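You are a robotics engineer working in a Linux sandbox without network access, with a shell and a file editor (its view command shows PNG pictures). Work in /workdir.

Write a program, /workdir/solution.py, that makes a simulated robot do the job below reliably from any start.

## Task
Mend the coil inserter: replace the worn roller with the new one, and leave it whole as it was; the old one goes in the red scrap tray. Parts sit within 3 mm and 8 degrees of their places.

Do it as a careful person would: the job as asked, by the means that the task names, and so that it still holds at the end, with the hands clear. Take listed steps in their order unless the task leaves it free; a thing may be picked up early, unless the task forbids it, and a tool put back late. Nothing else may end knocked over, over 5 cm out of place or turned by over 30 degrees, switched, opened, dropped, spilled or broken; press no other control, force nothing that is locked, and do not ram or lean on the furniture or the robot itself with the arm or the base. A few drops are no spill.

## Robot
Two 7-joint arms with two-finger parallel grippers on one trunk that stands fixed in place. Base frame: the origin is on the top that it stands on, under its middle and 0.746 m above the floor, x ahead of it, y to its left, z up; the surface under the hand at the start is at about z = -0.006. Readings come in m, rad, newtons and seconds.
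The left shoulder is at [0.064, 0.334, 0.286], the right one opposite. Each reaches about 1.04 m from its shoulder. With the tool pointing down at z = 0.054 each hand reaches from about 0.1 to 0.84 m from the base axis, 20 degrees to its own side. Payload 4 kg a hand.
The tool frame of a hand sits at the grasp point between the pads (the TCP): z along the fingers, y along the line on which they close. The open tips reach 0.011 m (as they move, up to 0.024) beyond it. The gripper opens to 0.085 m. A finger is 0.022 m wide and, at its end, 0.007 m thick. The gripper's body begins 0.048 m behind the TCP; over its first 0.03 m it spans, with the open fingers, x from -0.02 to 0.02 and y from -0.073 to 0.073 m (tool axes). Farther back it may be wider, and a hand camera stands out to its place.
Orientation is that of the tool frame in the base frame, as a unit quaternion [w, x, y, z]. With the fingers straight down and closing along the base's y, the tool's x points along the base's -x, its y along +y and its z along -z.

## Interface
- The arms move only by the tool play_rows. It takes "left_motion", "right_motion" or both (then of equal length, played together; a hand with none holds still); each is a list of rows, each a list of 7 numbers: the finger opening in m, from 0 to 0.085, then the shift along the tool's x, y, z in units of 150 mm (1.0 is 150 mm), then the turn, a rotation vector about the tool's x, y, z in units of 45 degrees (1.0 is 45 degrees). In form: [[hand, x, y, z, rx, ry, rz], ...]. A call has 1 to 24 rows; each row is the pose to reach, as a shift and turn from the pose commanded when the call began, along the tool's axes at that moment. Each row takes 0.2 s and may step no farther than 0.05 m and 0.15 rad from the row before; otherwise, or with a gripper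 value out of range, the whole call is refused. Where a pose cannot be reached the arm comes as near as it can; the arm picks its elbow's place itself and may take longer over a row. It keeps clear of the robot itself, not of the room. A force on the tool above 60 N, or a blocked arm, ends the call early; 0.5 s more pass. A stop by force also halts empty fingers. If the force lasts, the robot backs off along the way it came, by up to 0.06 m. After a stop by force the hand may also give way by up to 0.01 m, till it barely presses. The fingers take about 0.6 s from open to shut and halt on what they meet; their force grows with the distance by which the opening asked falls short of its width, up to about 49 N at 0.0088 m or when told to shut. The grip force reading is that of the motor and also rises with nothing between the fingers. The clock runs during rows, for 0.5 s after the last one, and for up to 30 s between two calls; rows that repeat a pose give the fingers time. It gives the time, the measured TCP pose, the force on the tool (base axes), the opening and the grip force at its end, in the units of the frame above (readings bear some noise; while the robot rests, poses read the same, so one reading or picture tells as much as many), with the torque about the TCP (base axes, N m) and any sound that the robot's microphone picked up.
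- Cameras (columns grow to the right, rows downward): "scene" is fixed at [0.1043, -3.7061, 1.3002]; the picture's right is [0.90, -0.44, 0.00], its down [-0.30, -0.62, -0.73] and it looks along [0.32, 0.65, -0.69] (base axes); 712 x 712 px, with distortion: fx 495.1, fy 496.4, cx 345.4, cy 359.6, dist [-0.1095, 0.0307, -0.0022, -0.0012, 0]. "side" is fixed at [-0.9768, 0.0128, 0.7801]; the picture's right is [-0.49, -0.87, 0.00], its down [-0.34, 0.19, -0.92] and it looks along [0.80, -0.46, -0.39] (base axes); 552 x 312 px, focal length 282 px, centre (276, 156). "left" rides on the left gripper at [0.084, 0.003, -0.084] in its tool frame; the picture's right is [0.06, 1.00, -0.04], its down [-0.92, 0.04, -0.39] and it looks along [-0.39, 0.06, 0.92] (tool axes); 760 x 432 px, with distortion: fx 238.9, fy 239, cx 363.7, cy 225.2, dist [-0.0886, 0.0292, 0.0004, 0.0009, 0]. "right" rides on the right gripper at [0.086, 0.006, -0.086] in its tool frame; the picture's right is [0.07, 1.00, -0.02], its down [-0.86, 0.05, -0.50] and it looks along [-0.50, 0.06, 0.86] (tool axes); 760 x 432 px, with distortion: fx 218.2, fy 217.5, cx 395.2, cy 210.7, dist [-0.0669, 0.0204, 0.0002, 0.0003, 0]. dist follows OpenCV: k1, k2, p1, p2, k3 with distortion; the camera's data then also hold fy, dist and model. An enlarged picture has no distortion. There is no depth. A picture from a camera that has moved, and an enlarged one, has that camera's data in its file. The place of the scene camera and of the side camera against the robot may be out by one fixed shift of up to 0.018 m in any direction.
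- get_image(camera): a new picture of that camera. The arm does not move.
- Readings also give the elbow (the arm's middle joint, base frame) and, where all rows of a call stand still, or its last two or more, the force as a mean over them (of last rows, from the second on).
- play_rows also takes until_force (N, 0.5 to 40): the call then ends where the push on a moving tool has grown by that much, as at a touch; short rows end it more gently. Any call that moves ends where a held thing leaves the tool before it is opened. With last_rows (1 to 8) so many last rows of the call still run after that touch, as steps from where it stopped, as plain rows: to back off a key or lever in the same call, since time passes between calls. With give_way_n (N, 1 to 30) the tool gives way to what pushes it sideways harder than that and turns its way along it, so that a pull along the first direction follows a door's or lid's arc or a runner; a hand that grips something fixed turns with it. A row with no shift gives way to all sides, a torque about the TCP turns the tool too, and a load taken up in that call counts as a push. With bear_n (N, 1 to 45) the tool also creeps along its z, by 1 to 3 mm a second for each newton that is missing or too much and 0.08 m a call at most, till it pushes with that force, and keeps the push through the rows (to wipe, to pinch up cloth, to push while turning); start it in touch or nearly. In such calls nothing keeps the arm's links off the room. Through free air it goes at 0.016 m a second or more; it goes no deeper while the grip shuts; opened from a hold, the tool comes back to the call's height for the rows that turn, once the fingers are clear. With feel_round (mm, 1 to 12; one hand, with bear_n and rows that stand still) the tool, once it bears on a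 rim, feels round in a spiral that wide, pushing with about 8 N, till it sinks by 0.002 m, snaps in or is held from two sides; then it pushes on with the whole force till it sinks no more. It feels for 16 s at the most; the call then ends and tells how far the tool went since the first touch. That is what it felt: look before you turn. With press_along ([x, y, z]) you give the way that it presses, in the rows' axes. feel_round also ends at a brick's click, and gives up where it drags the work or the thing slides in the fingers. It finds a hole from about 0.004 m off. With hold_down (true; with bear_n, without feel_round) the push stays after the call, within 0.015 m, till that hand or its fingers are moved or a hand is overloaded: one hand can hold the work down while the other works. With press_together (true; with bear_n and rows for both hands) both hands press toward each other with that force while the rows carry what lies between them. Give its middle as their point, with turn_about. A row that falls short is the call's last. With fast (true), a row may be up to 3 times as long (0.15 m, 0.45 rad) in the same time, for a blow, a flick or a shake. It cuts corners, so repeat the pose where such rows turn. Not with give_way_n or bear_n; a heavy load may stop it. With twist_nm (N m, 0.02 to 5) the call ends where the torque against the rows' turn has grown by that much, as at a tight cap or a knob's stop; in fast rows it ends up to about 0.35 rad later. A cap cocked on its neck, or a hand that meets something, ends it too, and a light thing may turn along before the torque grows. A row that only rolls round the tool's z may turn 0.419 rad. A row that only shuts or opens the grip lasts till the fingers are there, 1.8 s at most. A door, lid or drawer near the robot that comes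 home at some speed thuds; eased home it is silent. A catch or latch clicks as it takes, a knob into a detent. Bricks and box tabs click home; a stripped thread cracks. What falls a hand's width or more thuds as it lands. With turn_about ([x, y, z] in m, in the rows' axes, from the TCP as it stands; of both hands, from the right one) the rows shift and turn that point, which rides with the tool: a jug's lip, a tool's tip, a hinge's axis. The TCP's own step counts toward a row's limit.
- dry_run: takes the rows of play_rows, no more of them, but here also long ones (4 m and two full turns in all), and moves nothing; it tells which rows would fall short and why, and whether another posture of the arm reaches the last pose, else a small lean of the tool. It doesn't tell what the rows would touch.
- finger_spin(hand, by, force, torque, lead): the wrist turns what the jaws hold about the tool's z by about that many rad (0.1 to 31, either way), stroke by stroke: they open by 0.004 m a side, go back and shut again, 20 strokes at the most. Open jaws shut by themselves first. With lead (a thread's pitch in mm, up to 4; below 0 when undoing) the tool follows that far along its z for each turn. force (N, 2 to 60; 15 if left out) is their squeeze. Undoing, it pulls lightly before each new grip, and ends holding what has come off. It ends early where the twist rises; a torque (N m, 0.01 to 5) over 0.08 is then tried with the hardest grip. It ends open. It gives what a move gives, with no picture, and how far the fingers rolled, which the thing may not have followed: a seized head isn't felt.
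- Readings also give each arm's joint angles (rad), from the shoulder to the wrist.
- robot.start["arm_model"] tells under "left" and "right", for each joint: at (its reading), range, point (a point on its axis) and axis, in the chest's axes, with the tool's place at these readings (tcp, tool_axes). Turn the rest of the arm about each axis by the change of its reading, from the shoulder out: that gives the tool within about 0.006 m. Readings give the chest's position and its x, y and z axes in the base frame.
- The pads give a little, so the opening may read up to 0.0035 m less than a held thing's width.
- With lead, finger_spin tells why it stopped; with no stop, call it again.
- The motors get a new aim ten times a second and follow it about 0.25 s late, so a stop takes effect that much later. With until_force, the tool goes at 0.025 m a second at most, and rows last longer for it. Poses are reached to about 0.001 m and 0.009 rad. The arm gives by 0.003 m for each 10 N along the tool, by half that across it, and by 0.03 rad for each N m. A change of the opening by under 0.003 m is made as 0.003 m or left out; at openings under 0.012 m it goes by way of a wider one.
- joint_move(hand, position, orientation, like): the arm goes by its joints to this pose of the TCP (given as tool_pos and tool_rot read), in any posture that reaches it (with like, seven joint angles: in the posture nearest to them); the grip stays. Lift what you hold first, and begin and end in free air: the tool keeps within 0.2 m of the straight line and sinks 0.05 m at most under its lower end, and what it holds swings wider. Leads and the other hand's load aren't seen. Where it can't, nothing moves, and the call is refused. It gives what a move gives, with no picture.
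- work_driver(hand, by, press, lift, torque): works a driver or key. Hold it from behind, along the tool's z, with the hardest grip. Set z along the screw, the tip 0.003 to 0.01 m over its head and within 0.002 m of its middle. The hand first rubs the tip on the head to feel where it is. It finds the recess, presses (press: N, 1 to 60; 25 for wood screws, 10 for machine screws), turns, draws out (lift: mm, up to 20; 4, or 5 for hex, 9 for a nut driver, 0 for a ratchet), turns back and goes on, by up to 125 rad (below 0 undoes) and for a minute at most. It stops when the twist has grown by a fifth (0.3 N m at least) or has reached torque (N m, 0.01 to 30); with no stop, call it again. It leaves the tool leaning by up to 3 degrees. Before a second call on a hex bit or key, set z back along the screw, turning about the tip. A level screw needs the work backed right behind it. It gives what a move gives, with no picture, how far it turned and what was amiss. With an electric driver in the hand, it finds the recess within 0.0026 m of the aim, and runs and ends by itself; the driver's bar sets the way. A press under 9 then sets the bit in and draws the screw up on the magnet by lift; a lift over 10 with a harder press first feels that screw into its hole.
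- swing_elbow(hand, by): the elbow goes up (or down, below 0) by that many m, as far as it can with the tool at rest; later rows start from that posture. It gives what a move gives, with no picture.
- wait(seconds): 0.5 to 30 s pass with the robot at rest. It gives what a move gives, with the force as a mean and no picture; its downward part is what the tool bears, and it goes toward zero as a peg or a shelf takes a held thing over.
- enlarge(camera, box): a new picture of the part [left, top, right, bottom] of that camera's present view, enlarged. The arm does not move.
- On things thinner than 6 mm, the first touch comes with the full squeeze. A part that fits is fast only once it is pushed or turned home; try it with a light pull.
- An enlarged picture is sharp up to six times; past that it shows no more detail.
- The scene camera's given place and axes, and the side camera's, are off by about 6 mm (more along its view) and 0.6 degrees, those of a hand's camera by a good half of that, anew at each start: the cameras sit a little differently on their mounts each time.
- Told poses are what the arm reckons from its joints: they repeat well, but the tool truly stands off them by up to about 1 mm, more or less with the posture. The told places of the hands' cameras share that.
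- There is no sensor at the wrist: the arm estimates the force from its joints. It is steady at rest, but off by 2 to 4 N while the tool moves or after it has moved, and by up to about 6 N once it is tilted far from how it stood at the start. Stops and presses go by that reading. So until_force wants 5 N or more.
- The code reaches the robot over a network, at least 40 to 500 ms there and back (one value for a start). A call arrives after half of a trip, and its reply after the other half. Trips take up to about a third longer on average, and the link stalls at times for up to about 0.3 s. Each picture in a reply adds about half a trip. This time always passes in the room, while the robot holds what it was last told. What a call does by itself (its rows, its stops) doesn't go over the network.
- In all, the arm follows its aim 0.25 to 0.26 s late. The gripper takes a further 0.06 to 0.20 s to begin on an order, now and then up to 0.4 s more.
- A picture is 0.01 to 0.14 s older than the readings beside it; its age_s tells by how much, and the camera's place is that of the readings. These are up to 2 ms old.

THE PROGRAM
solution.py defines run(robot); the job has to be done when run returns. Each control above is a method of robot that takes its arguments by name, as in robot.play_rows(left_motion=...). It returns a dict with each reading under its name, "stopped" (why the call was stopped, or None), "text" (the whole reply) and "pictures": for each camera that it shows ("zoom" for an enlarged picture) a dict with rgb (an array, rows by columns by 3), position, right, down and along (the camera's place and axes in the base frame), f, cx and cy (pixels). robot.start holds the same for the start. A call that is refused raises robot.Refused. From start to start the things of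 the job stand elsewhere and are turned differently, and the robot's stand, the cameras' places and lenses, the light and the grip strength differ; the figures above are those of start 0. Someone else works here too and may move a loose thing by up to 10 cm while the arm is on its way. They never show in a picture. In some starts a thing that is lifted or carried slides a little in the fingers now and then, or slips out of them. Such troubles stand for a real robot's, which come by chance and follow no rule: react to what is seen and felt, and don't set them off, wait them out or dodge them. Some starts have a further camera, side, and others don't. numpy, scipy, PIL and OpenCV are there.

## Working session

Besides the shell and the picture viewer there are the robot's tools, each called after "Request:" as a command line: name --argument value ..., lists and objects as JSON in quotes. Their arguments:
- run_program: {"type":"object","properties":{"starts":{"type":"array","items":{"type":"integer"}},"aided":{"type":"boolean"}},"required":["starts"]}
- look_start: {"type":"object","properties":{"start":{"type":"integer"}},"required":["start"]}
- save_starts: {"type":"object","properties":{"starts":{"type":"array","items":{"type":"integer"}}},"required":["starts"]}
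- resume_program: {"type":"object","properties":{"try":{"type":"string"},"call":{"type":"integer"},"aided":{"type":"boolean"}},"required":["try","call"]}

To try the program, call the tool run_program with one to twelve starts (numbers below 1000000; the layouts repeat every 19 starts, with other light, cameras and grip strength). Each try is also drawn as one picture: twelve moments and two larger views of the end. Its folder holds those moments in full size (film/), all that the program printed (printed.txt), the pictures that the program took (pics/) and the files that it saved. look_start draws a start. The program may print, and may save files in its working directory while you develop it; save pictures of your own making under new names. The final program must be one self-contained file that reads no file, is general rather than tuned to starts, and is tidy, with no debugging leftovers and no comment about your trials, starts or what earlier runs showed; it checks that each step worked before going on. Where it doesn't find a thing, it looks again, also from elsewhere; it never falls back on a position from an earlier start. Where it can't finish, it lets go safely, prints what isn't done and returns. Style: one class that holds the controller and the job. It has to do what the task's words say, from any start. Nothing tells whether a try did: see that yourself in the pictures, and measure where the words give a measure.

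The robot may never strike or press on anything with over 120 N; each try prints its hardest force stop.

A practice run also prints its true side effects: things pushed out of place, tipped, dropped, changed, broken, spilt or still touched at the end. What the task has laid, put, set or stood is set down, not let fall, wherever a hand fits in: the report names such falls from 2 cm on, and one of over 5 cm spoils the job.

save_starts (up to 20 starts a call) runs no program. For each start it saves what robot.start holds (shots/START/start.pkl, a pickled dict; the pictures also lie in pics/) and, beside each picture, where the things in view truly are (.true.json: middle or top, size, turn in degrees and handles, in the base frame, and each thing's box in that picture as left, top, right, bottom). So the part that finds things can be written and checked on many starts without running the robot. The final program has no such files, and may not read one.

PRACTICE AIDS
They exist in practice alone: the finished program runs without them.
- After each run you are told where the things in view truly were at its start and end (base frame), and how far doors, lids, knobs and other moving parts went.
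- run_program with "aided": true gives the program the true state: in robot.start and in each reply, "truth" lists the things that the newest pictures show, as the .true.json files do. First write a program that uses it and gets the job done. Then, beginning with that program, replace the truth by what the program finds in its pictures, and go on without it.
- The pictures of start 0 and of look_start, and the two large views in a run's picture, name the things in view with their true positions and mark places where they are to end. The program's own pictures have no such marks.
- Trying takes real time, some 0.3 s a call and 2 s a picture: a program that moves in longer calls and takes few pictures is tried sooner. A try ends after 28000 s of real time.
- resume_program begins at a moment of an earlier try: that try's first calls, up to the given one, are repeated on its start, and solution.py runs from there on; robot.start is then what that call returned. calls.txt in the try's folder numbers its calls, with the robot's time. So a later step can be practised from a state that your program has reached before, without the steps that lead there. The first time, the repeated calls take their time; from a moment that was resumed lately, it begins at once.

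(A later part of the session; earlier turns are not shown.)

```bash
cd /workdir; sed -n 521,1041p dev/job.py
```

```text
                              (0, tilt, 0.1) if part.roller else (tilt, tilt, 0.2),
                              facing(pose[:3, 3] - view.eye, pose[:3, 0]))
        found.pose = self.settled(part, found.pose, view.eye)
        found.support *= self.likelihood(part, found.pose)
        return found

    def likelihood(self, part, pose):
        """How credible it is that a part lies at that pose, from 0 to 1."""
        gap = self.above_bench(part, pose)
        if self.in_machine(part, pose) or not -0.001 < gap < 0.11:
            return 0.0
        if part.seated or part.roller:
            return 1.0
        at_rest = max(frame(turn=rest)[2] @ pose[2] for rest in CLIP_RESTS) > 0.985
        return 0.88 + 0.06 * at_rest + 0.06 * (gap < 0.001)

    def on_sight_line(self, view, spot, heights):
        return [sighted_at(view.eye, spot[:3, 3], self.bench + height) for height in heights]

    def known_clip(self, view, spot):
        return any(in_line(view.eye, spot, clip.pose) for clip in self.clips if not clip.astray)

    def leads(self, part, view, centre):
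        """Poses at which the view suggests the part, the likeliest first."""
        radius, heights = view.eye[2] - self.bench, (0.025, 0.065, 0.1) if part.roller else (0.016,)
        spots = [(score, spot) for height in heights for score, spot in
                 scan(view, (*centre[:2], self.bench + height), radius, part.tint, part.detector, 30)
                 if apply(inv(self.machine), spot[:3, 3])[1] < LEAFLET_LINE]
        if part.shape is CLIP:
            spots = [clip_guesses(view, self.on_sight_line(view, spot, (0.012, 0.06)), self.scale,
                                  CLIP_RESTS)[0]
                     for _, spot in spots
                     if distance(spot, part.pose) < CLIP_RANGE and not self.known_clip(view, spot)]
        leads = []
        for _, spot in sorted(spots, key=lambda lead: -lead[0]):
            if not any(in_line(view.eye, spot, lead) for lead in leads):
                leads.append(spot)
        return leads[:5]

    def examine(self, part, view, spot):
        """Fits of the part to what the view shows at a spot, the best first."""
        if part.shape is CLIP:
            centres = self.on_sight_line(view, spot, (0.01, 0.025, 0.05, 0.075, 0.1))
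            fits = [self.match(part, view, pose, 0.002, 0.016)
                    for tilts in (CLIP_RESTS, CLIP_SLANTS)
                    for _, pose in clip_guesses(view, centres, self.scale, tilts)]
        elif part.roller:
            centres = self.on_sight_line(view, spot, (0.025, 0.055, 0.085))
            fits = [self.match(part, view, pose, 0.012, 0.02)
                    for pose in roller_guesses(view, centres, spot[:3, 0])]
        else:
            fits = [self.match(part, view, self.on_bench(part, spot), 0.012, 0)]
        return sorted((one for one in fits if one.visible > 0.5), key=evidence, reverse=True)

    def sightings(self, part, point):
        """Look for the part around a point: for each thing that could be it, the good fits."""
        sightings = []
        for spot in self.leads(part, self.look(), point):
            view = self.look(self.solids(part, spot), 0.025)
            fits = self.examine(part, view, spot)[:10]
            if not fits or part.shape is CLIP and self.known_clip(view, fits[0].pose):
                continue
            if fits[0].support > SURE_FIT:
                return [fits] + sightings
            missed = any(in_line(view.eye, fits[0].pose, miss) for miss in part.misses)
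            if fits[0].support > FOUND_FIT and not missed:
                sightings.append(fits)
        return sorted(sightings, key=lambda fits: -fits[0].support)

    def locate(self, part):
        """Find a part that is astray. What looks like it has to do so from a second side, too."""
        if not part.astray:
            return
        places = [(apply(self.machine, (x, y, 0)), SURVEY_HEIGHT) for x, y in
                  ((0, -0.08), (0.22, -0.05), (-0.22, -0.08), (0, -0.22), (0, 0.1), (-0.4, -0.05),
                   (0.35, 0.02), (-0.2, 0.06), (-0.2, -0.22), (0.15, 0.04))]
        if part.pose is not None:
            places[:0] = [(part.pose[:3, 3], height) for height in (SEARCH_HEIGHT, SURVEY_HEIGHT)]
        eye = None
        for point, height in places:
            if not self.hover(point, height, eye):
                continue
            eye = apply(self.tool(), self.arm.lens.eye)
            for fits in self.sightings(part, point):
                height = SURVEY_HEIGHT if part is self.tray else SEARCH_HEIGHT
                if not self.hover(fits[0].pose[:3, 3], height, eye):
                    continue
                view = self.look(self.solids(part, fits[0].pose), 0.03)
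                _, found = max(((one, self.match(part, view, one.pose, 0.008, 0.012)) for one in fits),
                               key=lambda pair: evidence(pair[0]) * evidence(pair[1]))
                if found.support > FOUND_FIT and found.visible > 0.6:
                    part.pose, part.size, part.astray = found.pose, found.size, False
                    return
        raise LookupError(f"the {part.name} is nowhere to be seen")

    @staticmethod
    def best_slide(part, pose, fit_from):
        """The best fit from the pose or, for a roller, from others along its axis."""
        shifts = (0, -0.018, 0.018, -0.036, 0.036, -0.054, 0.054) if part.roller else (0,)
        return max((fit_from(pose @ frame((shift, 0, 0))) for shift in shifts),
                   key=lambda one: evidence(one) * one.visible * (1 - 3 * distance(one.pose, pose)))

    def sight(self, part):
        """Measure a part from close by; it has to be where it was last seen."""
        view = self.look(self.solids(part, part.pose))
        found = self.best_slide(part, part.pose,
                                lambda pose: self.match(part, view, pose, 0.006, 0.005))
        if found.support < GOOD_FIT:
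            part.misses.append(part.pose)
            part.astray, part.seated = True, False
            raise RuntimeError(f"the {part.name} is not where it was")
        part.pose = found.pose

    def sight_load(self):
        """Measure how the held part lies between the fingers; tells whether it was made out."""
        part, tool = self.load, self.tool()
        view = self.look(self.solids(part, tool @ self.in_hand), 0.02)
        view.covers = view.covers[:1]

        def fit_from(pose, turn=0.03):
            return self.fit_part(part, view, pose, (0.012, 0.001, 0.01), (0, turn, 0), tool[:3, :3])

        found = self.best_slide(part, tool @ self.in_hand, fit_from)
        turned = fit_from(found.pose, 0.25)
        if turned.support > found.support + 0.06:
            found = turned
        if found.support > GOOD_FIT:
            self.in_hand = inv(tool) @ found.pose
        return found.support > GOOD_FIT

    def free_spots(self, clip):
        """Bare places within reach on the bench in front of the inserter, roomy and near first."""
        centre = self.work_area()
        self.chart(clip)
        self.hover(centre, SEARCH_HEIGHT)
        image, valid, grid = plan_view(self.look(), centre, 0.3)
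        shade = np.log(image)
        colour = shade - shade.mean(axis=2, keepdims=True)
        bare = valid & (self.ground(grid.reshape(-1, 3)).reshape(valid.shape) < self.bench + 0.001)
        middle = bare & (norm(grid - centre, axis=2) < 0.15)
        if not middle.any():
            return []
        bare &= norm(colour - np.median(colour[middle], axis=0), axis=2) < 0.13
        bare &= cv2.morphologyEx(shade.mean(axis=2), cv2.MORPH_GRADIENT, np.ones((3, 3))) < 0.25
        room = cv2.distanceTransform(np.pad(bare, 1).astype(np.uint8), cv2.DIST_L2, 5)
        room, grid = room[1:-1:10, 1:-1:10] * PLAN_STEP, grid[::10, ::10]
        merit = np.minimum(room, 0.06) - 0.1 * norm(grid - clip.pose[:3, 3], axis=2)
        merit[(room < 0.035) | (grid[..., 0] < 0.1) | (norm(grid[..., :2], axis=2) < 0.15)] = -1
        spots = []
        while len(spots) < 8 and merit.max() > -1:
            spot = grid[np.unravel_index(merit.argmax(), merit.shape)]
            merit[norm(grid - spot, axis=2) < 0.035] = -1
            poses = [hand_pose(spot + (0, 0, 0.04), yaw) for yaw in (0, 2.1, 4.2)]
            if self.easiest(poses, self.arms, 0.3):
                spots.append(spot)
        return spots

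    # ------------------------------------------------------------------------ handling

    def span(self, part, pose, line):
        """The middle of the part along a line, and its width there."""
        solids = self.solids(part, pose)
        along = (np.concatenate(solids[:1] if part.roller else solids) - pose[:3, 3]) @ line
        return pose[:3, 3] + line * (along.min() + along.max()) / 2, np.ptp(along)

    @staticmethod
    def grip_lines(part):
        """The lines on which the fingers can close on the part, each with its drawback."""
        if part.shape is CLIP:
            return zip(part.pose[:3, :3].T, (0.6, 0, 1))
        level = square_frame(part.pose[:3, 3], part.pose[:3, 0], (0, 0, 1))
        return [((level @ frame(turn=(roll, 0, 0)))[:3, 1], 0)
                for roll in np.radians(range(-36, 37, 12))]

    def place_fingers(self, part, pose, width):
        """Where a hand, turned as in the pose, has most room on the part; also its drawback."""
        pose = pose @ frame((0, 0, (0.008 if part.roller else 0.0045) - fingertip(width)))
        pads = np.concatenate([solid for solid, _ in pad_shape(width + FINGER_PLAY)])
        floor = self.bench + self.above_bench(part, part.pose)
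        short = max(0, floor + 0.003 - apply(pose, pads)[:, 2].min()) / -pose[2, 2]
        stride = 0.02 * part.pose[:3, 0] if part.roller else 0.003 * pose[:3, 0]
        options = []
        for along, back in itertools.product(range(-2, 3), (0, 0.004) if part.roller else (0,)):
            grasp = frame(along * stride) @ pose @ frame((0, 0, -max(short, back)))
            drawback = 0.12 * abs(along) + 50 * max(short, back) if short < 0.009 else np.inf
            options.append((drawback + 100 * self.intrusion(grasp, width + FINGER_PLAY),
                            drawback, grasp))
        return min(options, key=lambda option: option[0])[1:]

    def grasps(self, part):
        """Ways to take the part by two opposite sides: cost, arm, tool pose and width."""
        for (line, cost), side, pitch in itertools.product(
                self.grip_lines(part), (1, -1), np.radians(range(-64, 65, 8))):
            middle, width = self.span(part, part.pose, line)
            x, y, z = side * line
            pose = hand_pose(middle, np.arctan2(-x, y), np.arctan2(z, np.hypot(x, y)), pitch)
            slant = abs(pose[:3, 2] @ part.pose[:3, 0]) if part.roller else 0
            if pose[2, 2] < -0.4 and slant < 0.43:
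                drawback, grasp = self.place_fingers(part, pose, width)
                for arm in self.arms:
                    strain = self.strain(arm, grasp, width + FINGER_PLAY)
                    yield cost + drawback + strain, arm, grasp, width

    def plan_grasp(self, part, goals):
        """The arm, grasp and width with which the part is easiest to bring to one of the goals."""
        self.chart(part)
        least, best = np.inf, None
        for cost, arm, grasp, width in sorted(self.grasps(part), key=lambda option: option[0]):
            if cost >= least:
                break
            in_hand = inv(grasp) @ part.pose
            cost += min((self.effort(arm, part, in_hand, goal) for goal in goals), default=np.inf)
            if cost < least:
                least, best = cost, (arm, grasp, width)
        return best

    def drag_clear(self, part):
        """Put the fingertips on top of a part that is hemmed in, and drag it to the free side."""
        points = np.linspace(part.pose[:3, 3], self.solids(part, part.pose)[0], 4).reshape(-1, 3)
        ways = [np.array((np.cos(way), np.sin(way), 0)) for way in np.arange(16) * np.pi / 8]
        shift = (self.work_area() - part.pose[:3, 3]) * (0.1, 0.1, 0)
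        shift -= sum(way * self.ground(points + 0.03 * way).mean() for way in ways)
        opening = 0.016 if part.roller else 0.0
        top = part.pose[2, 3] + ROLLER_RADIUS if part.roller else points[:, 2].max()
        poses = [hand_pose((*part.pose[:2, 3], top), heading(part.pose) + yaw, 0, pitch)
                 @ frame((0, 0, -fingertip(opening))) for pitch in (0, -0.2, 0.2)
                 for yaw in np.radians(range(0, 360, 180 if part.roller else 30))]
        choice = self.easiest(poses, self.arms, opening=opening)
        if choice is None:
            raise LookupError(f"the {part.name} is out of reach")
        arm, pose = choice
        self.switch_to(arm)
        arm.opening = opening
        self.travel(raised(pose, 0.02))
        self.lower(pose, 0.01)
        part.astray = True
        pressed = raised(self.arm.aim, -0.002)
        self.drive([frame(0.004 * k * shift / norm(shift)) @ pressed for k in range(8)])

    def take(self, part, goals):
        """Pick the part up so that it can go to one of the goals, unless it is in the hand."""
        if self.load:
            return
        plan = self.plan_grasp(part, goals)
        if plan is None:
            self.bumps.clear()
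            if not part.seated:
                self.drag_clear(part)
            raise RuntimeError(f"the fingers had no room at the {part.name}")
        arm, grasp, width = plan
        in_hand = inv(grasp) @ part.pose
        self.switch_to(arm)
        arm.opening = width + FINGER_PLAY
        self.travel(self.above(grasp, 0.08))
        if part.seated:
            self.sight_machine()
        if part.doubted or not part.seated:
            self.sight(part)
        self.close_on(part, part.pose @ inv(in_hand), width)
        self.lift(part)
        self.bumps.clear()

    def lift(self, part):
        """Lift the gripped part: a loose one gently, a seated one with a growing pull."""
        lowest = self.tool()[2, 3]
        for height in (0.036, 0.012, 0.012, 0.012) if part.seated else (0.024,):
            self.rise(height, 0.004, None if part.seated else LIFT)
            if self.tool()[2, 3] > lowest + 0.015:
                part.seated = False
                return
        self.rise(lowest - self.arm.aim[2, 3], 0.01)
        self.release()
        raise RuntimeError(f"the {part.name} doesn't come free")

    def close_on(self, part, grasp, width):
        """Lower the fingers round the part, shut them and make sure of what they hold.

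        A part that can't be made out in them is sought afresh; after that its width has to do.
        """
        self.travel(self.above(grasp, 0.035))
        if self.lower(grasp, 0) > 0.003:
            tips = [solid[:8] for solid in gripper_solids(width + FINGER_PLAY)[1::2]]
            self.bumps += [apply(self.tool(), tip) for tip in tips]
            raise RuntimeError(f"something is in the way of the {part.name}")
        self.fingers(0)
        self.load, self.in_hand = part, inv(grasp) @ part.pose
        self.in_hand[1, 3] -= self.span(part, self.in_hand, np.array((0, 1, 0)))[0][1]
        part.doubted = not (-0.0045 < self.reading("gripper_width") - width < 0.003
                            and (part.seated or self.sight_load() or part.doubted))
        if part.doubted:
            self.load, part.astray = None, not part.seated
            self.fingers(width + FINGER_PLAY)
            raise RuntimeError(f"the fingers missed the {part.name}")

    def release(self):
        """Open the fingers a little and lift them off the part."""
        part, self.load = self.load, None
        part.pose = self.tool() @ self.in_hand
        part.seated = distance(part.pose, self.seat(part)) < 0.005
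        self.fingers(self.reading("gripper_width") + 0.008)
        self.rise(0.03, 0.01)
        self.arm.opening = 0.06
        self.rise(0.05)

    def carry(self, goals, height):
        """Bring the held part above the goal that is easiest to reach; returns its number."""
        costs = [self.effort(self.arm, self.load, self.in_hand, goal) for goal in goals]
        if min(costs, default=np.inf) == np.inf:
            raise RuntimeError(f"the {self.load.name} can't be brought to its place")
        choice = np.argmin(costs)
        self.travel(raised(goals[choice] @ inv(self.in_hand), height))
        return choice

    def bring_down(self, goal, height, slack):
        """Line the held part up at that height above the goal and lower it till it rests there."""
        self.sight_load()
        pose = goal @ inv(self.in_hand)
        self.travel(raised(pose, height))
        if abs(self.lower(pose, slack + 0.003)) > slack:
            raise RuntimeError(f"the {self.load.name} doesn't come to rest where it should")

    def put_back(self):
        """Set a held part down where it was taken from."""
        if self.load:
            self.sight_load()
            pose = self.load.pose @ inv(self.in_hand)
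            self.travel(raised(pose, 0.04))
            self.lower(pose, 0.02)
            self.release()

    def insert(self, part, height):
        """Take a part and lower it into its seat, lining both up from just above it."""
        self.take(part, self.ways_round(part, self.seat(part)))
        choice = self.carry(self.ways_round(part, self.seat(part)), height + 0.03)
        self.sight_machine()
        self.sounds.clear()
        self.bring_down(self.ways_round(part, self.seat(part))[choice], height, 0.004)

    def snapped(self):
        heard = " ".join(self.sounds)
        return max(heard.rfind("snap"), heard.rfind("click")) > heard.rfind("pop")

    def press_home(self, clip):
        """Push on a clip with the shut fingertips, harder and harder till it snaps into its seat.

        The hand gives way to any sideways force, which would tip the clip over.
        """
        top = apply(self.seat(clip), (0, 0, CAP[:, 2].max() * self.scale))
        pose = hand_pose(top, *hand_angles(self.arm.aim)) @ frame((0, 0, -fingertip(0)))
        self.fingers(0)
        self.travel(raised(pose, 0.012))
        unloaded = np.array(self.reading("wrist_force"))
        self.lower(pose, 0.006)
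        while distance(self.tool(), pose) < 0.005 and distance(self.arm.aim, pose) < 0.05:
            *sideways, push = self.reading("wrist_force") - unloaded
            if self.snapped() or push > HARDEST_PUSH:
                break
            step = np.r_[GIVE * np.array(sideways), -np.interp(push, (15, 45), (0.004, 0.002))]
            self.drive([frame(step) @ self.arm.aim])
        relief = (pose - self.arm.aim)[:3, 3]
        self.drive([frame(relief * k / 6) @ self.arm.aim for k in range(1, 7)])
        self.rise(0.02, 0.005)
        self.arm.opening = 0.06
        self.rise(0.05)

    def check_seated(self, part):
        """Look at a part that was let go in its seat."""
        part.pose, part.seated = self.seat(part), True
        self.sight(part)
        if distance(part.pose, self.seat(part)) > 0.006:
            raise RuntimeError(f"the {part.name} sits off its place")

    # ------------------------------------------------------------------------ steps

    def get_ready(self):
        for arm in self.arms:
            self.arm = arm
            self.stand_by()
            self.calibrate_camera()

    def find_loose_things(self):
        for arm in self.arms:
            self.switch_to(arm)
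        self.locate(self.new)
        self.locate(self.tray)

    def clip_places(self, clip):
        """Poses on the bare bench: upright ones, and others from which a clip can be turned up."""
        def easiest_spots(arm, hand):
            costs = [self.strain(arm, raised(spot, 0.02) @ hand @ frame((0, 0, -0.02)))
                     for spot in spots]
            return [spots[k] for k in np.argsort(costs)[:6] if costs[k] < np.inf]

        spots = [frame(spot, (0, 0, heading(self.machine) + yaw))
                 for spot in self.free_spots(clip) for yaw in np.arange(8) * np.pi / 4]
        places = list(spots)
        for rest, arm, down in itertools.product(
                CLIP_RESTS[1:], self.arms, (FINGERS_DOWN, FINGERS_DOWN @ HALF_TURN)):
            lean = frame(turn=np.minimum(rest / 2, np.pi / 4))
            if easiest_spots(arm, inv(lean) @ down):
                places += [spot @ frame(turn=rest) for spot in easiest_spots(arm, lean @ down)]
        return [self.on_bench(clip, place) for place in places]

    def stand_clip(self, clip):
        """Stand a clip on its tongue on the bench; a fallen one is turned up in stages."""
        for _ in range(4):
            self.locate(clip)
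            if not (self.load or clip.pose[2, 2] < 0.99 or self.in_tray(clip)
                    or self.above_bench(clip, clip.pose) > 0.003):
                return
            goals = self.clip_places(clip)
            self.take(clip, goals)
            goal = goals[self.carry(goals, 0.035)]
            self.bring_down(goal, 0.025, 0.008)
            self.release()
            clip.pose = goal
            self.sight(clip)
        raise RuntimeError("the clip doesn't stay upright")

    def pull_clip(self, clip):
        """Take a clip off. One that falls in by the roller or out of sight is left till later."""
        try:
            self.locate(clip)
        except LookupError:
            return
        if self.load or not DECK_HEIGHT < clip.pose[2, 3] - self.bench < AXLE_HEIGHT:
            self.stand_clip(clip)

    def tray_goals(self):
        middle = raised(self.on_bench(self.worn, self.tray.pose), TRAY_FLOOR)
        return self.ways_round(self.worn, middle)

    def scrap_worn_roller(self):
        self.tray.astray |= self.worn.astray
        self.locate(self.worn)
        self.locate(self.tray)
        if self.load or not self.in_tray(self.worn):
            self.take(self.worn, self.tray_goals())
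            choice = self.carry(self.tray_goals(), 0.04)
            self.sight(self.tray)
            self.bring_down(self.tray_goals()[choice], 0.04, 0.006)
            self.release()
        self.hover(self.tray.pose[:3, 3], SEARCH_HEIGHT)
        self.sight(self.tray)
        self.sight(self.worn)
        if not self.in_tray(self.worn):
            raise RuntimeError("the worn roller doesn't lie in the tray")

    def fit_new_roller(self):
        self.locate(self.new)
        self.insert(self.new, 0.04)
        self.release()
        self.check_seated(self.new)

    def refit_clip(self, clip):
        if not (clip.seated or self.load and clip.pose[2, 2] > 0.99):
            self.stand_clip(clip)
        self.insert(clip, 0.018)
        self.release()
        self.check_seated(clip)
        if not self.snapped():
            self.press_home(clip)
            self.check_seated(clip)
        if not self.snapped():
            raise RuntimeError("the clip doesn't snap in")

    def back_off(self):
        """Lift the hand after a setback. A load that is caught on something is left there."""
        self.arm.aim = self.tool()
        height = max(0.001, self.passing_height(self.arm.aim) - self.arm.aim[2, 3])
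        if not self.load:
            self.rise(height, 0.01)
        elif self.rise(height, 0.005, LIFT):
            self.release()

    def persist(self, step, *parts):
        """Do a step, and again after a setback; a grip that keeps failing is taken anew."""
        for attempt in range(TRIES):
            try:
                if attempt:
                    self.back_off()
                if attempt % 3 == 0:
                    self.put_back()
                return step(*parts)
            except (RuntimeError, self.robot.Refused) as setback:
                print(f"Trying again: {setback}")
        raise LookupError("it went wrong too often")

    def withdraw(self):
        """Set down whatever is still held and bring the hand clear."""
        try:
            self.persist(self.put_back)
            self.persist(self.stand_by)
        except LookupError:
            print("Not done: drawing the hand back.")

    def run(self):
        first, second = self.clips
        steps = [("check the cameras", self.get_ready),
                 ("find the inserter", self.find_machine),
                 ("find the new roller and the tray", self.find_loose_things),
                 ("pull the first clip", self.pull_clip, first),
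                 ("pull the second clip", self.pull_clip, second),
                 ("lay the worn roller in the scrap tray", self.scrap_worn_roller),
                 ("have the first clip ready", self.stand_clip, first),
                 ("have the second clip ready", self.stand_clip, second),
                 ("fit the new roller", self.fit_new_roller),
                 ("refit the first clip", self.refit_clip, first),
                 ("refit the second clip", self.refit_clip, second)]
        try:
            while steps:
                self.persist(*steps[0][1:])
                del steps[0]
            print("The new roller is in, both clips are home and the worn roller is in the tray.")
        except LookupError as reason:
            print(f"Stopped: {reason}. Not done:", "; ".join(step[0] for step in steps))
        self.withdraw()


def run(robot):
    RollerChange(robot).run()
```

```bash
cd /workdir; cat dev/wrap.py dev/s2.sh dev/after.sh dev/ov.py dev/ed.py dev/mk.sh dev/mkd.sh dev/drop.py
```

```text
# ---- development logging only
import builtins as _b, pickle as _pk, sys as _sys, time as _time, traceback as _tb
np.set_printoptions(precision=4, suppress=True, linewidth=220)
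_LOG = open('log.txt', 'w')
_G = SimpleNamespace(n=0, calls=0, truth=None, job=None, seen={}, fits=0)
def _log(*a): _b.print(*a, file=_LOG, flush=True)
def print(*a):
    _log('PRINT', *a)
    if not str(a[0]).startswith('Trying'): _b.print(*[str(x)[:40] for x in a])
def _stack():
    f = _sys._getframe(2); s = []
    while f:
        if f.f_code.co_name in RollerChange.__dict__ and f.f_code.co_name not in ('run', 'persist', 'drive'): s.append(f.f_code.co_name)
        f = f.f_back
    return '/'.join(s[::-1])
class _Proxy:
    def __init__(s, r): s._r = r; s.start = r.start; s.Refused = r.Refused
    def __getattr__(s, name):
        fn = getattr(s._r, name)
        def call(**kw):
            r = fn(**kw)
            if name != 'dry_run': _G.calls += 1
            if name in ('get_image', 'enlarge'):
                _G.n += 1; _G.truth = r.get('truth')
                for t in _G.truth or []:
                    if t['name'] in ('new roller', 'worn roller', 'bearing clip', 'red scrap tray'):
                        k = (tuple(np.round(np.array(t['centre']) / .004)), round(t['yaw'] / 4))
                        L = _G.seen.setdefault(t['name'], [])
                        if _G.job.load and norm(t['centre'] - _G.job.tool()[:3, 3]) < .045:
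                            _log('      INHAND', t['name'], (apply(inv(_G.job.tool()), t['centre']) * 1e3).round(1), t['yaw'], t['tilt'])
                        elif not any(norm(np.subtract(t['centre'], c)) < .003 for c in L[-3:]):
                            L.append(t['centre']); _log('      TRUTH', t['name'], t['centre'], t['yaw'], t['tilt'])
            elif 'time' in r:
                h = _G.job.arm.name
                _G.heard = r.get('heard')
                ex = {k: v for k, v in r.items() if not k.startswith(('left_', 'right_', 'chest', 'left joints', 'right joints', 'stopped ')) and k not in ('text', 'time', 'truth', 'pictures', 'stops so far') and v}
                if 'as was asked' in (ex.get('stopped') or ''): ex['stopped'] = 'TOUCH'
                if name == 'swing_elbow': ex = {}
                q = r[h + '_joint angles']
                T = frame(r[h + '_tool_pos'], Rotation.from_quat(np.roll(r[h + '_tool_rot'], -1)).as_rotvec())
                _log(_G.calls, '%.0fs' % r['time'], _stack(), '' if name == 'play_rows' else name, h[0], r[h + '_tool_pos'], np.degrees(hand_angles(T)).round().astype(int), 'F', np.round(r[h + '_wrist_force']).astype(int), 'w', r[h + '_gripper_width'], 'g%.0f' % r[h + '_finger_force'], 'j3,7 %.1f %.1f' % (q[2], q[6]), 'dq', ','.join('%.1f' % x for x in q - _G.job.posture(_G.job.arm, T).joints), ex or '')
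            return r
        return call
_fit = fit
def fit(views, shape, pose, size, shift, turn, *a, **k):
    t0 = _time.time(); r = _fit(views, shape, pose, size, shift, turn, *a, **k); job = _G.job
    name = 'bearing clip' if shape[0][0] is CAP else 'red scrap tray' if shape is TRAY else 'new roller' if shape[0] is NEW_ROLLER[0] else 'worn roller' if shape[0] is WORN_ROLLER[0] else 'machine' if len(shape) > 10 else 'pads'
    err = ''
    c = [np.array(t['centre']) for t in (_G.truth or []) if t['name'] == name] if name != 'machine' else _G.mach
    if c:
        p = apply(r.pose, (0, 0, -.006 * job.scale if name == 'bearing clip' else 0))
        err = 'ERR %s' % (min((p - x for x in c), key=norm) * 1e3).round(1)
    _G.fits += 1
    if name == 'worn roller': err += ' g%.2f' % grooved(views[0], r.pose, size)
    _log('    fit', _G.fits, 'pic', _G.n, _stack().split('/')[-1], name, 'sup %.2f vis %.2f' % (r.support, r.visible), r.pose[:3, 3], 'moved', ((r.pose - pose)[:3, 3] * 1e3).round(1), '%.1fdeg' % np.degrees(angle(r.pose, pose)), 'size %.3f %.3f' % tuple(r.size[:2]) if (r.size != size).any() else '', err)
    _G.rec.append(dict(n=_G.fits, name=name, where=_stack(), views=[{**{x: y for x, y in vars(v).items() if x not in ('image', 'dx', 'dy')}} for v in views], shape=shape, pose=pose, size=size, args=(shift, turn, *a), kw=k, res=vars(r), truth=_G.truth))
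    return r
_cv = camera_view
def camera_view(picture):
    v = _cv(picture)
    if _G.job is not None:
        v.n = _G.n; cv2.imwrite('p%03d.jpg' % _G.n, np.asarray(picture['rgb'])[..., ::-1], [cv2.IMWRITE_JPEG_QUALITY, 97, cv2.IMWRITE_JPEG_SAMPLING_FACTOR, cv2.IMWRITE_JPEG_SAMPLING_FACTOR_444])
    return v
_lk = RollerChange.look
def _look(self, *a, **k):
    v = _lk(self, *a, **k)
    _G.views[_G.n] = dict(view={x: y for x, y in vars(v).items() if x not in ('image', 'dx', 'dy')}, truth=_G.truth, where=_stack(), tool=self.tool(), machine=self.machine, scale=self.scale, bench=self.bench)
    return v
RollerChange.look = _look
def run(robot):
    _G.rec = []; _G.views = {}
    _G.mach = [np.array(t['centre']) for t in robot.start.get('truth') or [] if t['name'] == 'worn roller']
    _G.job = RollerChange(_Proxy(robot))
    try: _hook(_G.job) if '_hook' in globals() else _G.job.run()
    except Exception: _log(_tb.format_exc()); raise
    finally:
        _pk.dump((_G.rec, _G.views), open('rec.pkl', 'wb')); _log('cpu', _time.process_time())
#!/bin/bash
for r in "$@"; do echo "$(basename $r): $(grep -E '^PRINT|Error' $r/log.txt | grep -v 'The new roller is in' | sed -E 's/PRINT (Trying again: )?//; s/FORCED DROP.*/FD/; s/the (bearing )?(clip|worn|new).* has slipped.*/slip-\2/' | cut -c1-50 | uniq -c | awk '{n=$1;$1="";printf "%s%s;",$0,(n>1?" x"n:"")}')"; done
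#!/bin/bash
# after.sh RUN PATTERN N [NTH]: log lines after the NTH match, fits of the search thinned out
n=$(grep -nE "$2" runs/$1/log.txt | sed -n ${4:-1}p | cut -d: -f1)
tail -n +$((n-${B:-1})) runs/$1/log.txt | python3 -c "
import sys,re
best=None
for l in list(sys.stdin)+['']:
    m=re.match(r' +fit \d+ pic (\d+) (?:match|fit_part) .* sup ([\d.]+)',l)
    if best and (not m or m[1]!=best[0]): print(best[2],end=''); best=None
    if m:
        if not best or float(m[2])>best[1]: best=(m[1],float(m[2]),l)
    else: print(l,end='')
" 2>/dev/null | sed -E 's/(refit_clip|pull_clip|scrap_worn_roller|fit_new_roller|get_ready|stand_clip|insert)\///g; s/j3,7 [-0-9.]+ [-0-9.]+( dq [-0-9.,]+)?//; s/ +/ /g; s/bearing clip/clip/; s/ roller//; s/moved \[[^]]*\] //; s/\[ /[/g' | head -$3 | cut -c1-${W:-150}
import sys,pickle; sys.path.insert(0,'/workdir/dev')
from main import *
def getview(R,d):
    v=SimpleNamespace(**d); im=cv2.imread(f'{R}/p%03d.jpg'%v.n)[...,::-1]; v.raw=im.copy()
    v.image=cv2.GaussianBlur(im.astype(np.float32),(0,0),.9); v.dx=cv2.Sobel(v.image,-1,1,0)/8; v.dy=cv2.Sobel(v.image,-1,0,1)/8; return v
def overlay(v,shape,pose,size,im=None,col=(0,255,0)):
    im=(255*(v.raw/255.)**.7).astype(np.uint8) if im is None else im
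    S=[apply(pose,s*size) for s,_ in shape]; m,*_=outline(v,S)
    for p in project(v,mark_points(m,np.concatenate(S))): cv2.circle(im,tuple(int(round(x)) for x in p),1,col,-1)
    return im
def sheet(ims,cols=2,W=760,out='/workdir/pics/v1.png'):
    L=[cv2.resize(i,(W,W*432//760),interpolation=cv2.INTER_AREA) for i in ims]; L+=[L[0]*0]*(-len(L)%cols)
    cv2.imwrite(out,np.vstack([np.hstack(L[k:k+cols]) for k in range(0,len(L),cols)])[...,::-1])
if __name__=='__main__':
    ims=[]
    for a in sys.argv[2:]:
        if '/' in a: R=a; rec,views=pickle.load(open(R+'/rec.pkl','rb')); continue
        if a[0]=='p':
            v=getview(R,views[int(a[1:])]['view']); im=(255*(v.raw/255.)**.7).astype(np.uint8); t=a
        else:
            r=rec[int(a)-1]; v=getview(R,r['views'][-1]); im=overlay(v,r['shape'],r['res']['pose'],r['res']['size']); t='%s %s %.2f'%(a,r['name'],r['res']['support'])
        cv2.putText(im,R.split('_')[-1]+' '+t,(5,22),0,.75,(255,255,0),2); ims.append(im)
    c=int(sys.argv[1]); sheet(ims,c,min(760,1500//c))
class F:
    def __init__(f,p): f.p='/workdir/dev/'+p; f.s=open(f.p).read()
    def rep(f,a,b,n=1):
        assert f.s.count(a)==n,(f.s.count(a),a); f.s=f.s.replace(a,b); open(f.p,'w').write(f.s)
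    def between(f,a,b,new):
        i=f.s.index(a); j=f.s.index(b,i); f.s=f.s[:i]+new+f.s[j:]; open(f.p,'w').write(f.s)
H=F('head.py'); J=F('job.py'); W=F('wrap.py')
#!/bin/bash
cd /workdir; cat dev/head.py dev/job.py > dev/main.py; cat dev/main.py dev/wrap.py $1 > solution.py; python3 -c "import ast;ast.parse(open('solution.py').read())"
#!/bin/bash
# mkd.sh "w=2,n=1,c=0" SEED
cd /workdir; (echo; echo "DROPS = dict($1); SEED = $2; CHANCE = dict(w=1, n=1, c=${3:-0.5})"; cat dev/drop.py) > /tmp/hook.py; dev/mk.sh /tmp/hook.py

def _hook(job):
    rng = np.random.default_rng(int(abs(np.sum(job.state['pictures']['left']['rgb']))) + SEED)
    kinds = {'w': [job.worn], 'n': [job.new], 'c': job.clips}
    left = dict(DROPS)
    travel = RollerChange.travel
    def dropping(self, goal):
        kind = next((k for k, v in kinds.items() if any(self.load is p for p in v)), None)
        if kind and left.get(kind) and _stack().endswith('carry') and rng.random() < CHANCE[kind]:
            left[kind] -= 1
            rows = self.route(goal)[1:]; k = int(rng.integers(0, len(rows)))
            self.drive(rows[:max(0, k - 3)])
            arm = self.arm
            steps = [inv(arm.aim) @ p for p in rows[max(0, k - 3):k + 1]]
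            R = [np.r_[0, s[:3, 3] / .15, Rotation.from_matrix(s[:3, :3]).as_rotvec() / (np.pi / 4)].tolist() for s in steps]
            R[-1][0] = .06
            self.state = self.robot.play_rows(**{arm.name + '_motion': R}); arm.aim = arm.aim @ steps[-1]
            _log('PRINT FORCED DROP', self.load.name, k, len(rows))
            self.drive([arm.aim]); self.drive([arm.aim] * 3)
            self.lose_load()
        return travel(self, goal)
    RollerChange.travel = dropping
    job.run()
```

```bash
cd /workdir; dev/s2.sh runs/022*; B=14 W=170 dev/after.sh 022_start97 "missed" 90
```

```text
022_start76:  the fingers missed the bearing clip; something is in the way of the bearing clip;
022_start88: 
022_start89:  something is in the way of the new roller; the fingers missed the bearing clip; it found no way there; nothing moved; the bearing clip sits off its place;
022_start90:  slip-clip x2; the fingers missed the bearing clip; the clip doesn't stay upright; the arm fell short of its goal x4;
022_start91:  slip-worn; slip-new; the fingers missed the bearing clip; slip-clip; the arm fell short of its goal x3; stopped in row 1 (left hand): the arm was blocked;;
022_start92:  the fingers missed the bearing clip;
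022_start93:  the fingers missed the bearing clip;
022_start94: 
022_start95:  something is in the way of the new roller; the new roller is not where it was;
022_start96:  the bearing clip doesn't come to rest where it sho;
022_start97:  the fingers missed the bearing clip; the clip doesn't stay upright; slip-clip; the clip doesn't stay upright x7; Stopped: it went wrong too often. Not done: refit;
022_start98:  the new roller doesn't come to rest where it shoul;
 TRUTH new [0.383, -0.136, 0.054] 135.0 11
 fit 90 pic 30 fit_part new sup 0.99 vis 1.00 [0.3834 -0.1368 0.0545] 0.6deg ERR [0.4 -0.8 0.5]
98 166s take/travel l [0.2664, -0.1532, 0.1112] [134 0 0] F [1 -1 2] w 0.0424 g0 
 fit 97 pic 31 fit_part clip sup 1.00 vis 1.00 [0.2673 -0.1542 0.0144] 0.3deg ERR [1.3 -2.1 3.8]
100 167s take/close_on/travel l [0.2665, -0.1522, 0.0654] [134 0 0] F [-1 1 1] w 0.0424 g0 
101 170s take/close_on/lower l [0.2667, -0.1526, 0.0309] [134 0 0] F [0 -1 2] w 0.0424 g0 
102 172s take/close_on/fingers l [0.2667, -0.1526, 0.031] [134 0 0] F [0 -1 2] w 0.0 g24 
103 173s take/close_on/fingers l [0.2667, -0.1526, 0.0309] [134 0 0] F [0 -1 2] w 0.0424 g0 
PRINT Trying again: the fingers missed the clip
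104 176s back_off/rise l [0.2665, -0.1529, 0.1589] [134 0 0] F [0 -1 0] w 0.0424 g0 
105 178s locate/hover/travel l [0.2666, -0.1546, 0.224] [120 0 0] F [1 0 0] w 0.0853 g0 
 TRUTH clip [0.312, -0.201, 0.005] 131.0 180
 fit 98 pic 33 fit_part clip sup 1.00 vis 1.00 [0.3128 -0.2025 0.0047] 1.9deg ERR [3.4 1. -4.6]
108 184s locate/hover/travel l [0.3127, -0.2037, 0.2231] [-150 0 0] F [0 -1 0] w 0.0853 g0 
 fit 122 pic 34 fit_part clip sup 1.00 vis 1.00 [0.3141 -0.2017 0.0041] 2.6deg ERR [1.9 -0.8 4.7]
110 185s clip_places/free_spots/hover/travel l [0.3044, -0.2155, 0.2235] [-150 0 0] F [1 -1 0] w 0.0853 g0 
112 189s take/travel l [0.3137, -0.2022, 0.1035] [131 0 0] F [0 -1 2] w 0.0424 g0 
 fit 132 pic 36 fit_part clip sup 0.99 vis 1.00 [0.3131 -0.203 0.0027] 0.4deg ERR [1.1 -2. 3.4]
114 191s take/close_on/travel l [0.3127, -0.2028, 0.0555] [131 0 0] F [0 -1 2] w 0.0424 g0 
115 194s take/close_on/lower l [0.3125, -0.2026, 0.0201] [131 0 0] F [0 -2 0] w 0.0424 g0 
116 195s take/close_on/fingers l [0.3125, -0.2027, 0.0204] [131 0 0] F [0 -2 1] w 0.0335 g45 
 INHAND clip [-1.6 -0.7 15.4] 131.0 180
 fit 133 pic 37 fit_part clip sup 0.99 vis 1.00 [0.3117 -0.2023 0.0005] 0.5deg ERR [-0.3 -1.2 1.1]
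118 197s take/lift/rise l [0.3129, -0.2035, 0.0449] [131 0 0] F [1 -1 -1] w 0.0335 g45 
119 200s carry/travel l [0.2462, -0.1545, 0.0561] [180 0 0] F [1 -2 1] w 0.0335 g44 
 INHAND clip [-2.1 -0.4 15.1] 180.0 180
 fit 135 pic 38 fit_part clip sup 0.98 vis 1.00 [0.2449 -0.1551 0.0361] 0.1deg ERR [0.9 -1.1 0.7]
121 201s bring_down/travel l [0.2467, -0.1543, 0.0464] [180 0 0] F [0 -2 2] w 0.0335 g45 
122 204s bring_down/lower l [0.2467, -0.1551, 0.0206] [180 0 0] F [0 -2 1] w 0.0335 g44 {'stopped': 'TOUCH'}
123 205s release/fingers l [0.2467, -0.1552, 0.0205] [180 0 0] F [0 -2 1] w 0.0416 g0 
124 206s release/rise l [0.2464, -0.1542, 0.0507] [180 0 0] F [0 0 -1] w 0.0416 g0 
125 207s release/rise l [0.2465, -0.1548, 0.1008] [180 0 0] F [0 -2 -1] w 0.0605 g0 
 TRUTH clip [0.245, -0.155, 0.005] 180.0 180
 fit 137 pic 39 fit_part clip sup 0.99 vis 1.00 [0.2469 -0.1557 0.003 ] 0.5deg ERR [1.9 -0.7 3.6]
127 209s clip_places/free_spots/hover/travel l [0.3045, -0.2155, 0.2234] [180 0 0] F [0 0 -1] w 0.0853 g0 
129 212s take/travel l [0.2461, -0.156, 0.1001] [180 0 0] F [0 -2 -1] w 0.0429 g0 
 fit 138 pic 41 fit_part clip sup 0.99 vis 1.00 [0.2469 -0.1558 0.0028] 0.4deg ERR [2. -0.8 3.5]
131 213s take/close_on/travel l [0.2463, -0.156, 0.0547] [180 0 0] F [-3 0 0] w 0.0429 g0 
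132 216s take/close_on/lower l [0.2468, -0.1558, 0.0197] [180 0 0] F [-2 -1 0] w 0.0429 g0 
133 217s take/close_on/fingers l [0.2468, -0.156, 0.0201] [180 0 0] F [-2 -2 0] w 0.0335 g45 
 INHAND clip [-1.8 0.1 15.1] 180.0 180
 fit 140 pic 42 fit_part clip sup 0.98 vis 1.00 [0.2456 -0.1562 0.0005] 0.0deg ERR [0.5 -0.2 1.1]
135 220s take/lift/rise l [0.2462, -0.1562, 0.0442] [180 0 0] F [-2 -2 -2] w 0.0335 g45 
136 224s carry/travel l [0.1637, -0.156, 0.0558] [45 0 -1] F [0 0 1] w 0.0335 g44 
137 226s carry/travel swing_elbow l [0.1641, -0.1562, 0.055] [45 0 -1] F [-1 0 0] w 0.0335 g45 
 INHAND clip [-1.3 0.2 15. ] 45.0 179
 fit 141 pic 43 fit_part clip sup 0.99 vis 1.00 [0.1653 -0.1554 0.0357] 0.1deg ERR [0.2 -0.4 1.4]
139 227s bring_down/travel l [0.164, -0.1554, 0.045] [45 0 -1] F [-1 1 0] w 0.0335 g44 
140 230s bring_down/lower l [0.1641, -0.1562, 0.0204] [45 0 -1] F [0 0 1] w 0.0335 g45 {'stopped': 'TOUCH'}
141 231s release/fingers l [0.1643, -0.1553, 0.0203] [45 0 -1] F [0 0 0] w 0.0416 g0 
142 232s release/rise l [0.1642, -0.1557, 0.0504] [45 0 -1] F [0 1 -2] w 0.0416 g0 
143 233s release/rise l [0.1637, -0.1557, 0.1002] [45 0 -1] F [2 -1 0] w 0.0605 g0 
 fit 143 pic 44 fit_part clip sup 0.99 vis 1.00 [0.1647 -0.1558 0.0031] 0.5deg 
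145 236s clip_places/free_spots/hover/travel l [0.3054, -0.2154, 0.2235] [60 0 0] F [0 -2 1] w 0.0853 g0 
147 239s take/travel l [0.1649, -0.1548, 0.0997] [45 0 0] F [1 -1 1] w 0.0429 g0 
 fit 144 pic 46 fit_part clip sup 0.99 vis 1.00 [0.1648 -0.1556 0.0032] 0.5deg 
149 240s take/close_on/travel l [0.1649, -0.1546, 0.0544] [45 0 0] F [0 -3 0] w 0.0429 g0 
150 243s take/close_on/lower l [0.166, -0.1547, 0.0203] [45 0 0] F [0 -1 1] w 0.0429 g0 
151 245s take/close_on/fingers l [0.166, -0.1548, 0.0205] [45 0 0] F [0 -1 1] w 0.0335 g44 
 INHAND clip [-0.6 0.5 15.5] 45.0 180
 fit 145 pic 47 fit_part clip sup 0.98 vis 1.00 [0.1659 -0.155 0.0007] 0.6deg ERR [-0.1 -0.9 1.3]
153 247s take/lift/rise l [0.1658, -0.1548, 0.0442] [45 0 0] F [0 -1 -1] w 0.0335 g45 
154 250s carry/travel l [0.1051, -0.114, 0.0553] [45 0 -1] F [0 0 2] w 0.0335 g44 
 INHAND clip [0.3 0. 15.3] 45.0 179
 fit 147 pic 48 fit_part clip sup 0.99 vis 1.00 [0.1051 -0.1143 0.0358] 0.1deg ERR [0.1 -0.3 1.5]
156 251s bring_down/travel l [0.1058, -0.1141, 0.0454] [45 0 -1] F [-1 0 1] w 0.0335 g45 
157 254s bring_down/lower l [0.1053, -0.1142, 0.0204] [45 0 -1] F [-1 0 1] w 0.0335 g45 {'stopped': 'TOUCH'}
158 255s release/fingers l [0.1053, -0.1143, 0.0203] [45 0 -1] F [-1 0 0] w 0.0416 g0 
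159 256s release/rise l [0.1056, -0.1139, 0.0509] [45 0 -1] F [0 0 0] w 0.0416 g0 
160 258s release/rise l [0.1058, -0.1144, 0.1007] [45 0 -1] F [0 0 0] w 0.0605 g0 
 TRUTH clip [0.105, -0.114, 0.005] 45.0 180
 TRUTH clip [0.346, -0.234, 0.005] -45.0 0
 fit 149 pic 49 fit_part clip sup 0.99 vis 1.00 [0.1047 -0.1152 0.0034] 0.6deg ERR [-0.3 -1.2 4. ]
162 260s clip_places/free_spots/hover/travel l [0.3057, -0.2153, 0.2239] [60 0 0] F [-1 -1 0] w 0.0853 g0 
164 264s take/travel l [0.1053, -0.1138, 0.1001] [45 0 0] F [1 -2 1] w 0.0424 g0 
 fit 150 pic 51 fit_part clip sup 0.99 vis 1.00 [0.1047 -0.1154 0.0034] 0.5deg ERR [-0.3 -1.4 4.1]
166 265s take/close_on/travel l [0.1056, -0.1147, 0.0555] [45 0 0] F [1 -1 0] w 0.0424 g0 
167 268s take/close_on/lower l [0.1056, -0.1145, 0.0203] [45 0 0] F [1 0 1] w 0.0424 g0 
168 269s take/close_on/fingers l [0.1057, -0.1145, 0.0203] [45 0 0] F [2 0 1] w 0.0335 g45 
 INHAND clip [-0.5 0.1 15.3] 45.0 180
 fit 151 pic 52 fit_part clip sup 0.99 vis 1.00 [0.1057 -0.1144 0.0006] 0.6deg ERR [-0.2 -0.4 1.2]
170 271s take/lift/rise l [0.1062, -0.1141, 0.0447] [45 0 0] F [0 -2 -1] w 0.0335 g45 
171 274s carry/travel l [0.2054, -0.1946, 0.0548] [45 0 -1] F [0 1 0] w 0.0335 g45 
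 INHAND clip [-0.6 0. 13.8] 45.0 179
 fit 153 pic 53 fit_part clip sup 0.98 vis 1.00 [0.2055 -0.195 0.0367] 0.2deg ERR [-0.5 -1. 1.4]
173 276s bring_down/travel l [0.2048, -0.1944, 0.0444] [45 0 -1] F [-1 0 1] w 0.0335 g45 
174 279s bring_down/lower l [0.2054, -0.1944, 0.0205] [45 0 -1] F [0 0 2] w 0.0335 g45 {'stopped': 'TOUCH'}
175 280s release/fingers l [0.2054, -0.1945, 0.0204] [45 0 -1] F [0 0 2] w 0.0416 g0 
176 281s release/rise l [0.2051, -0.1945, 0.0511] [45 0 -1] F [1 1 -1] w 0.0416 g0 
177 282s release/rise l [0.2054, -0.1938, 0.1002] [45 0 -1] F [0 1 -1] w 0.0605 g0 
```

```bash
cd /workdir; cat dev/u2.py dev/off.py; grep -E "TRUTH.*clip|PRINT" runs/022_start97/log.txt | awk '{$1=$1};1' | cut -c1-70 | tail -60 | paste - - ; grep -E "machine" runs/022_start97/log.txt | tail -3
```

```text
from off import *
import collections,warnings; warnings.simplefilter('ignore')
def scenes():
    seen=set()
    for R in sorted(glob.glob('/workdir/runs/0*'))[::-1]:
        L=int(R.split('start')[1])%19
        if L in seen: continue
        try: rec,views=load(R)
        except Exception: continue
        ds=[d for d in views.values() if 'free_spots' in d['where'] and 'tool' in d]
        if not ds: continue
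        d=ds[0]; j=mkjob(d)
        for nm in('new roller','red scrap tray'):
            r=[r for r in rec if r['name']==nm and 'find_loose' in r['where']]
            if not r: break
            n=r[-1]['views'][-1]['n']; r=max((x for x in r if x['views'][-1]['n']==n),key=lambda x:x['res']['support'])
            p=NAMES[nm](j); p.pose=r['res']['pose']; p.size=r['res']['size']; p.astray=False
        else:
            seen.add(L); v=getview(R,d['view']); j.look=lambda *a,v=v,**k:v; j.hover=lambda *a,**k:True
            yield L,j
if __name__=='__main__':
    rng=np.random.default_rng(int(sys.argv[1])); N=int(sys.argv[2]); tot=collections.Counter(); t0=time.time()
    for L,j in scenes():
        c=j.clips[0]; c.seated=False; n=0; out=[]
        while n<N:
            x,y=rng.uniform(-.17,.17),rng.uniform(-.11,.04); k=rng.choice(5,p=[.05,.6,.15,.1,.1])
            pose=j.on_bench(c,j.machine@frame((x,y,0),(0,0,rng.uniform(0,6.3)))@frame(turn=CLIP_RESTS[k]))
            j.chart(c); P=np.concatenate(j.solids(c,pose))
            if (j.ground(P)>j.bench+.001).any(): continue
            n+=1; c.pose=pose; s=''
            for st in range(4):
                if c.pose[2,2]>.99 and not j.in_tray(c):
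                    s+='U' if j.plan_grasp(c,j.ways_round(c,j.seat(c))) else 'u!'; break
                goals=j.clip_places(c); pl=j.plan_grasp(c,goals)
                if pl is None: s+='D!'; break
                arm,g,w=pl; ih=inv(g)@c.pose; s+='xyz'[np.abs(ih[1,:3]).argmax()]
                c.pose=goals[np.argmin([j.effort(arm,c,ih,x) for x in goals])]
            else: s+='!'
            tot[('up','side','lean','end','down')[k],s]+=1
            if '!' in s: out.append('%d:%s(%.0f,%.0f)'%(k,s,x*1e3,y*1e3))
        print(L,len(j.free_spots(c)),*out,end=' | ')
    print(sorted(tot.items()),time.time()-t0)
from ov import *
import glob,time
np.set_printoptions(precision=3,suppress=True,linewidth=200)
ST=pickle.load(open('/workdir/shots/0/start.pkl','rb'))
def mkjob(d):
    j=RollerChange(SimpleNamespace(start=ST)); j.scale=d['scale']; j.bench=d['bench']; j.place_machine(d['machine']); return j
def load(R): return pickle.load(open(R+'/rec.pkl','rb'))
NAMES={'bearing clip':lambda j:j.clips[0],'new roller':lambda j:j.new,'worn roller':lambda j:j.worn,'red scrap tray':lambda j:j.tray}
def centre(name,pose,sc): return apply(pose,(0,0,-.006*sc if name=='bearing clip' else 0))
TRUTH bearing clip [0.327, -0.08, 0.073] -45.0 0	TRUTH bearing clip [0.439, -0.193, 0.073] -45.0 0
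TRUTH bearing clip [0.266, -0.152, 0.005] -46.0 0	TRUTH bearing clip [0.346, -0.234, 0.005] -45.0 0
PRINT Trying again: the fingers missed the bearing clip	TRUTH bearing clip [0.312, -0.201, 0.005] 131.0 180
TRUTH bearing clip [0.245, -0.155, 0.005] 180.0 180	TRUTH bearing clip [0.105, -0.114, 0.005] 45.0 180
TRUTH bearing clip [0.346, -0.234, 0.005] -45.0 0	PRINT Trying again: the clip doesn't stay upright
TRUTH bearing clip [0.265, -0.256, 0.005] 45.0 180	PRINT Trying again: the bearing clip has slipped out of the fingers
TRUTH bearing clip [0.25, -0.242, 0.005] 46.0 180	TRUTH bearing clip [0.185, -0.175, 0.005] 45.0 180
TRUTH bearing clip [0.346, -0.234, 0.005] -45.0 0	TRUTH bearing clip [0.246, -0.235, 0.005] 45.0 180
PRINT Trying again: the clip doesn't stay upright	PRINT Trying again: the clip doesn't stay upright
PRINT Trying again: the clip doesn't stay upright	PRINT Trying again: the clip doesn't stay upright
PRINT Trying again: the clip doesn't stay upright	PRINT Trying again: the clip doesn't stay upright
PRINT Trying again: the clip doesn't stay upright	PRINT Stopped: it went wrong too often. Not done: refit the first clip
    fit 44 pic 18 sight_machine machine sup 0.82 vis 0.44 [ 0.3826 -0.1376  0.0542] moved [-0.9 -0.3 -1.7] 0.1deg  ERR [-0.4 -1.6  0.2]
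    fit 48 pic 21 sight_machine machine sup 0.99 vis 0.90 [ 0.3835 -0.1377  0.0543] moved [ 1.  -0.2  0.1] 0.2deg  ERR [ 0.5 -1.7  0.3]
    fit 81 pic 28 sight_machine machine sup 0.98 vis 0.71 [ 0.3831 -0.1373  0.0553] moved [-0.4  0.4  1. ] 0.3deg  ERR [ 0.1 -1.3  1.3]
```

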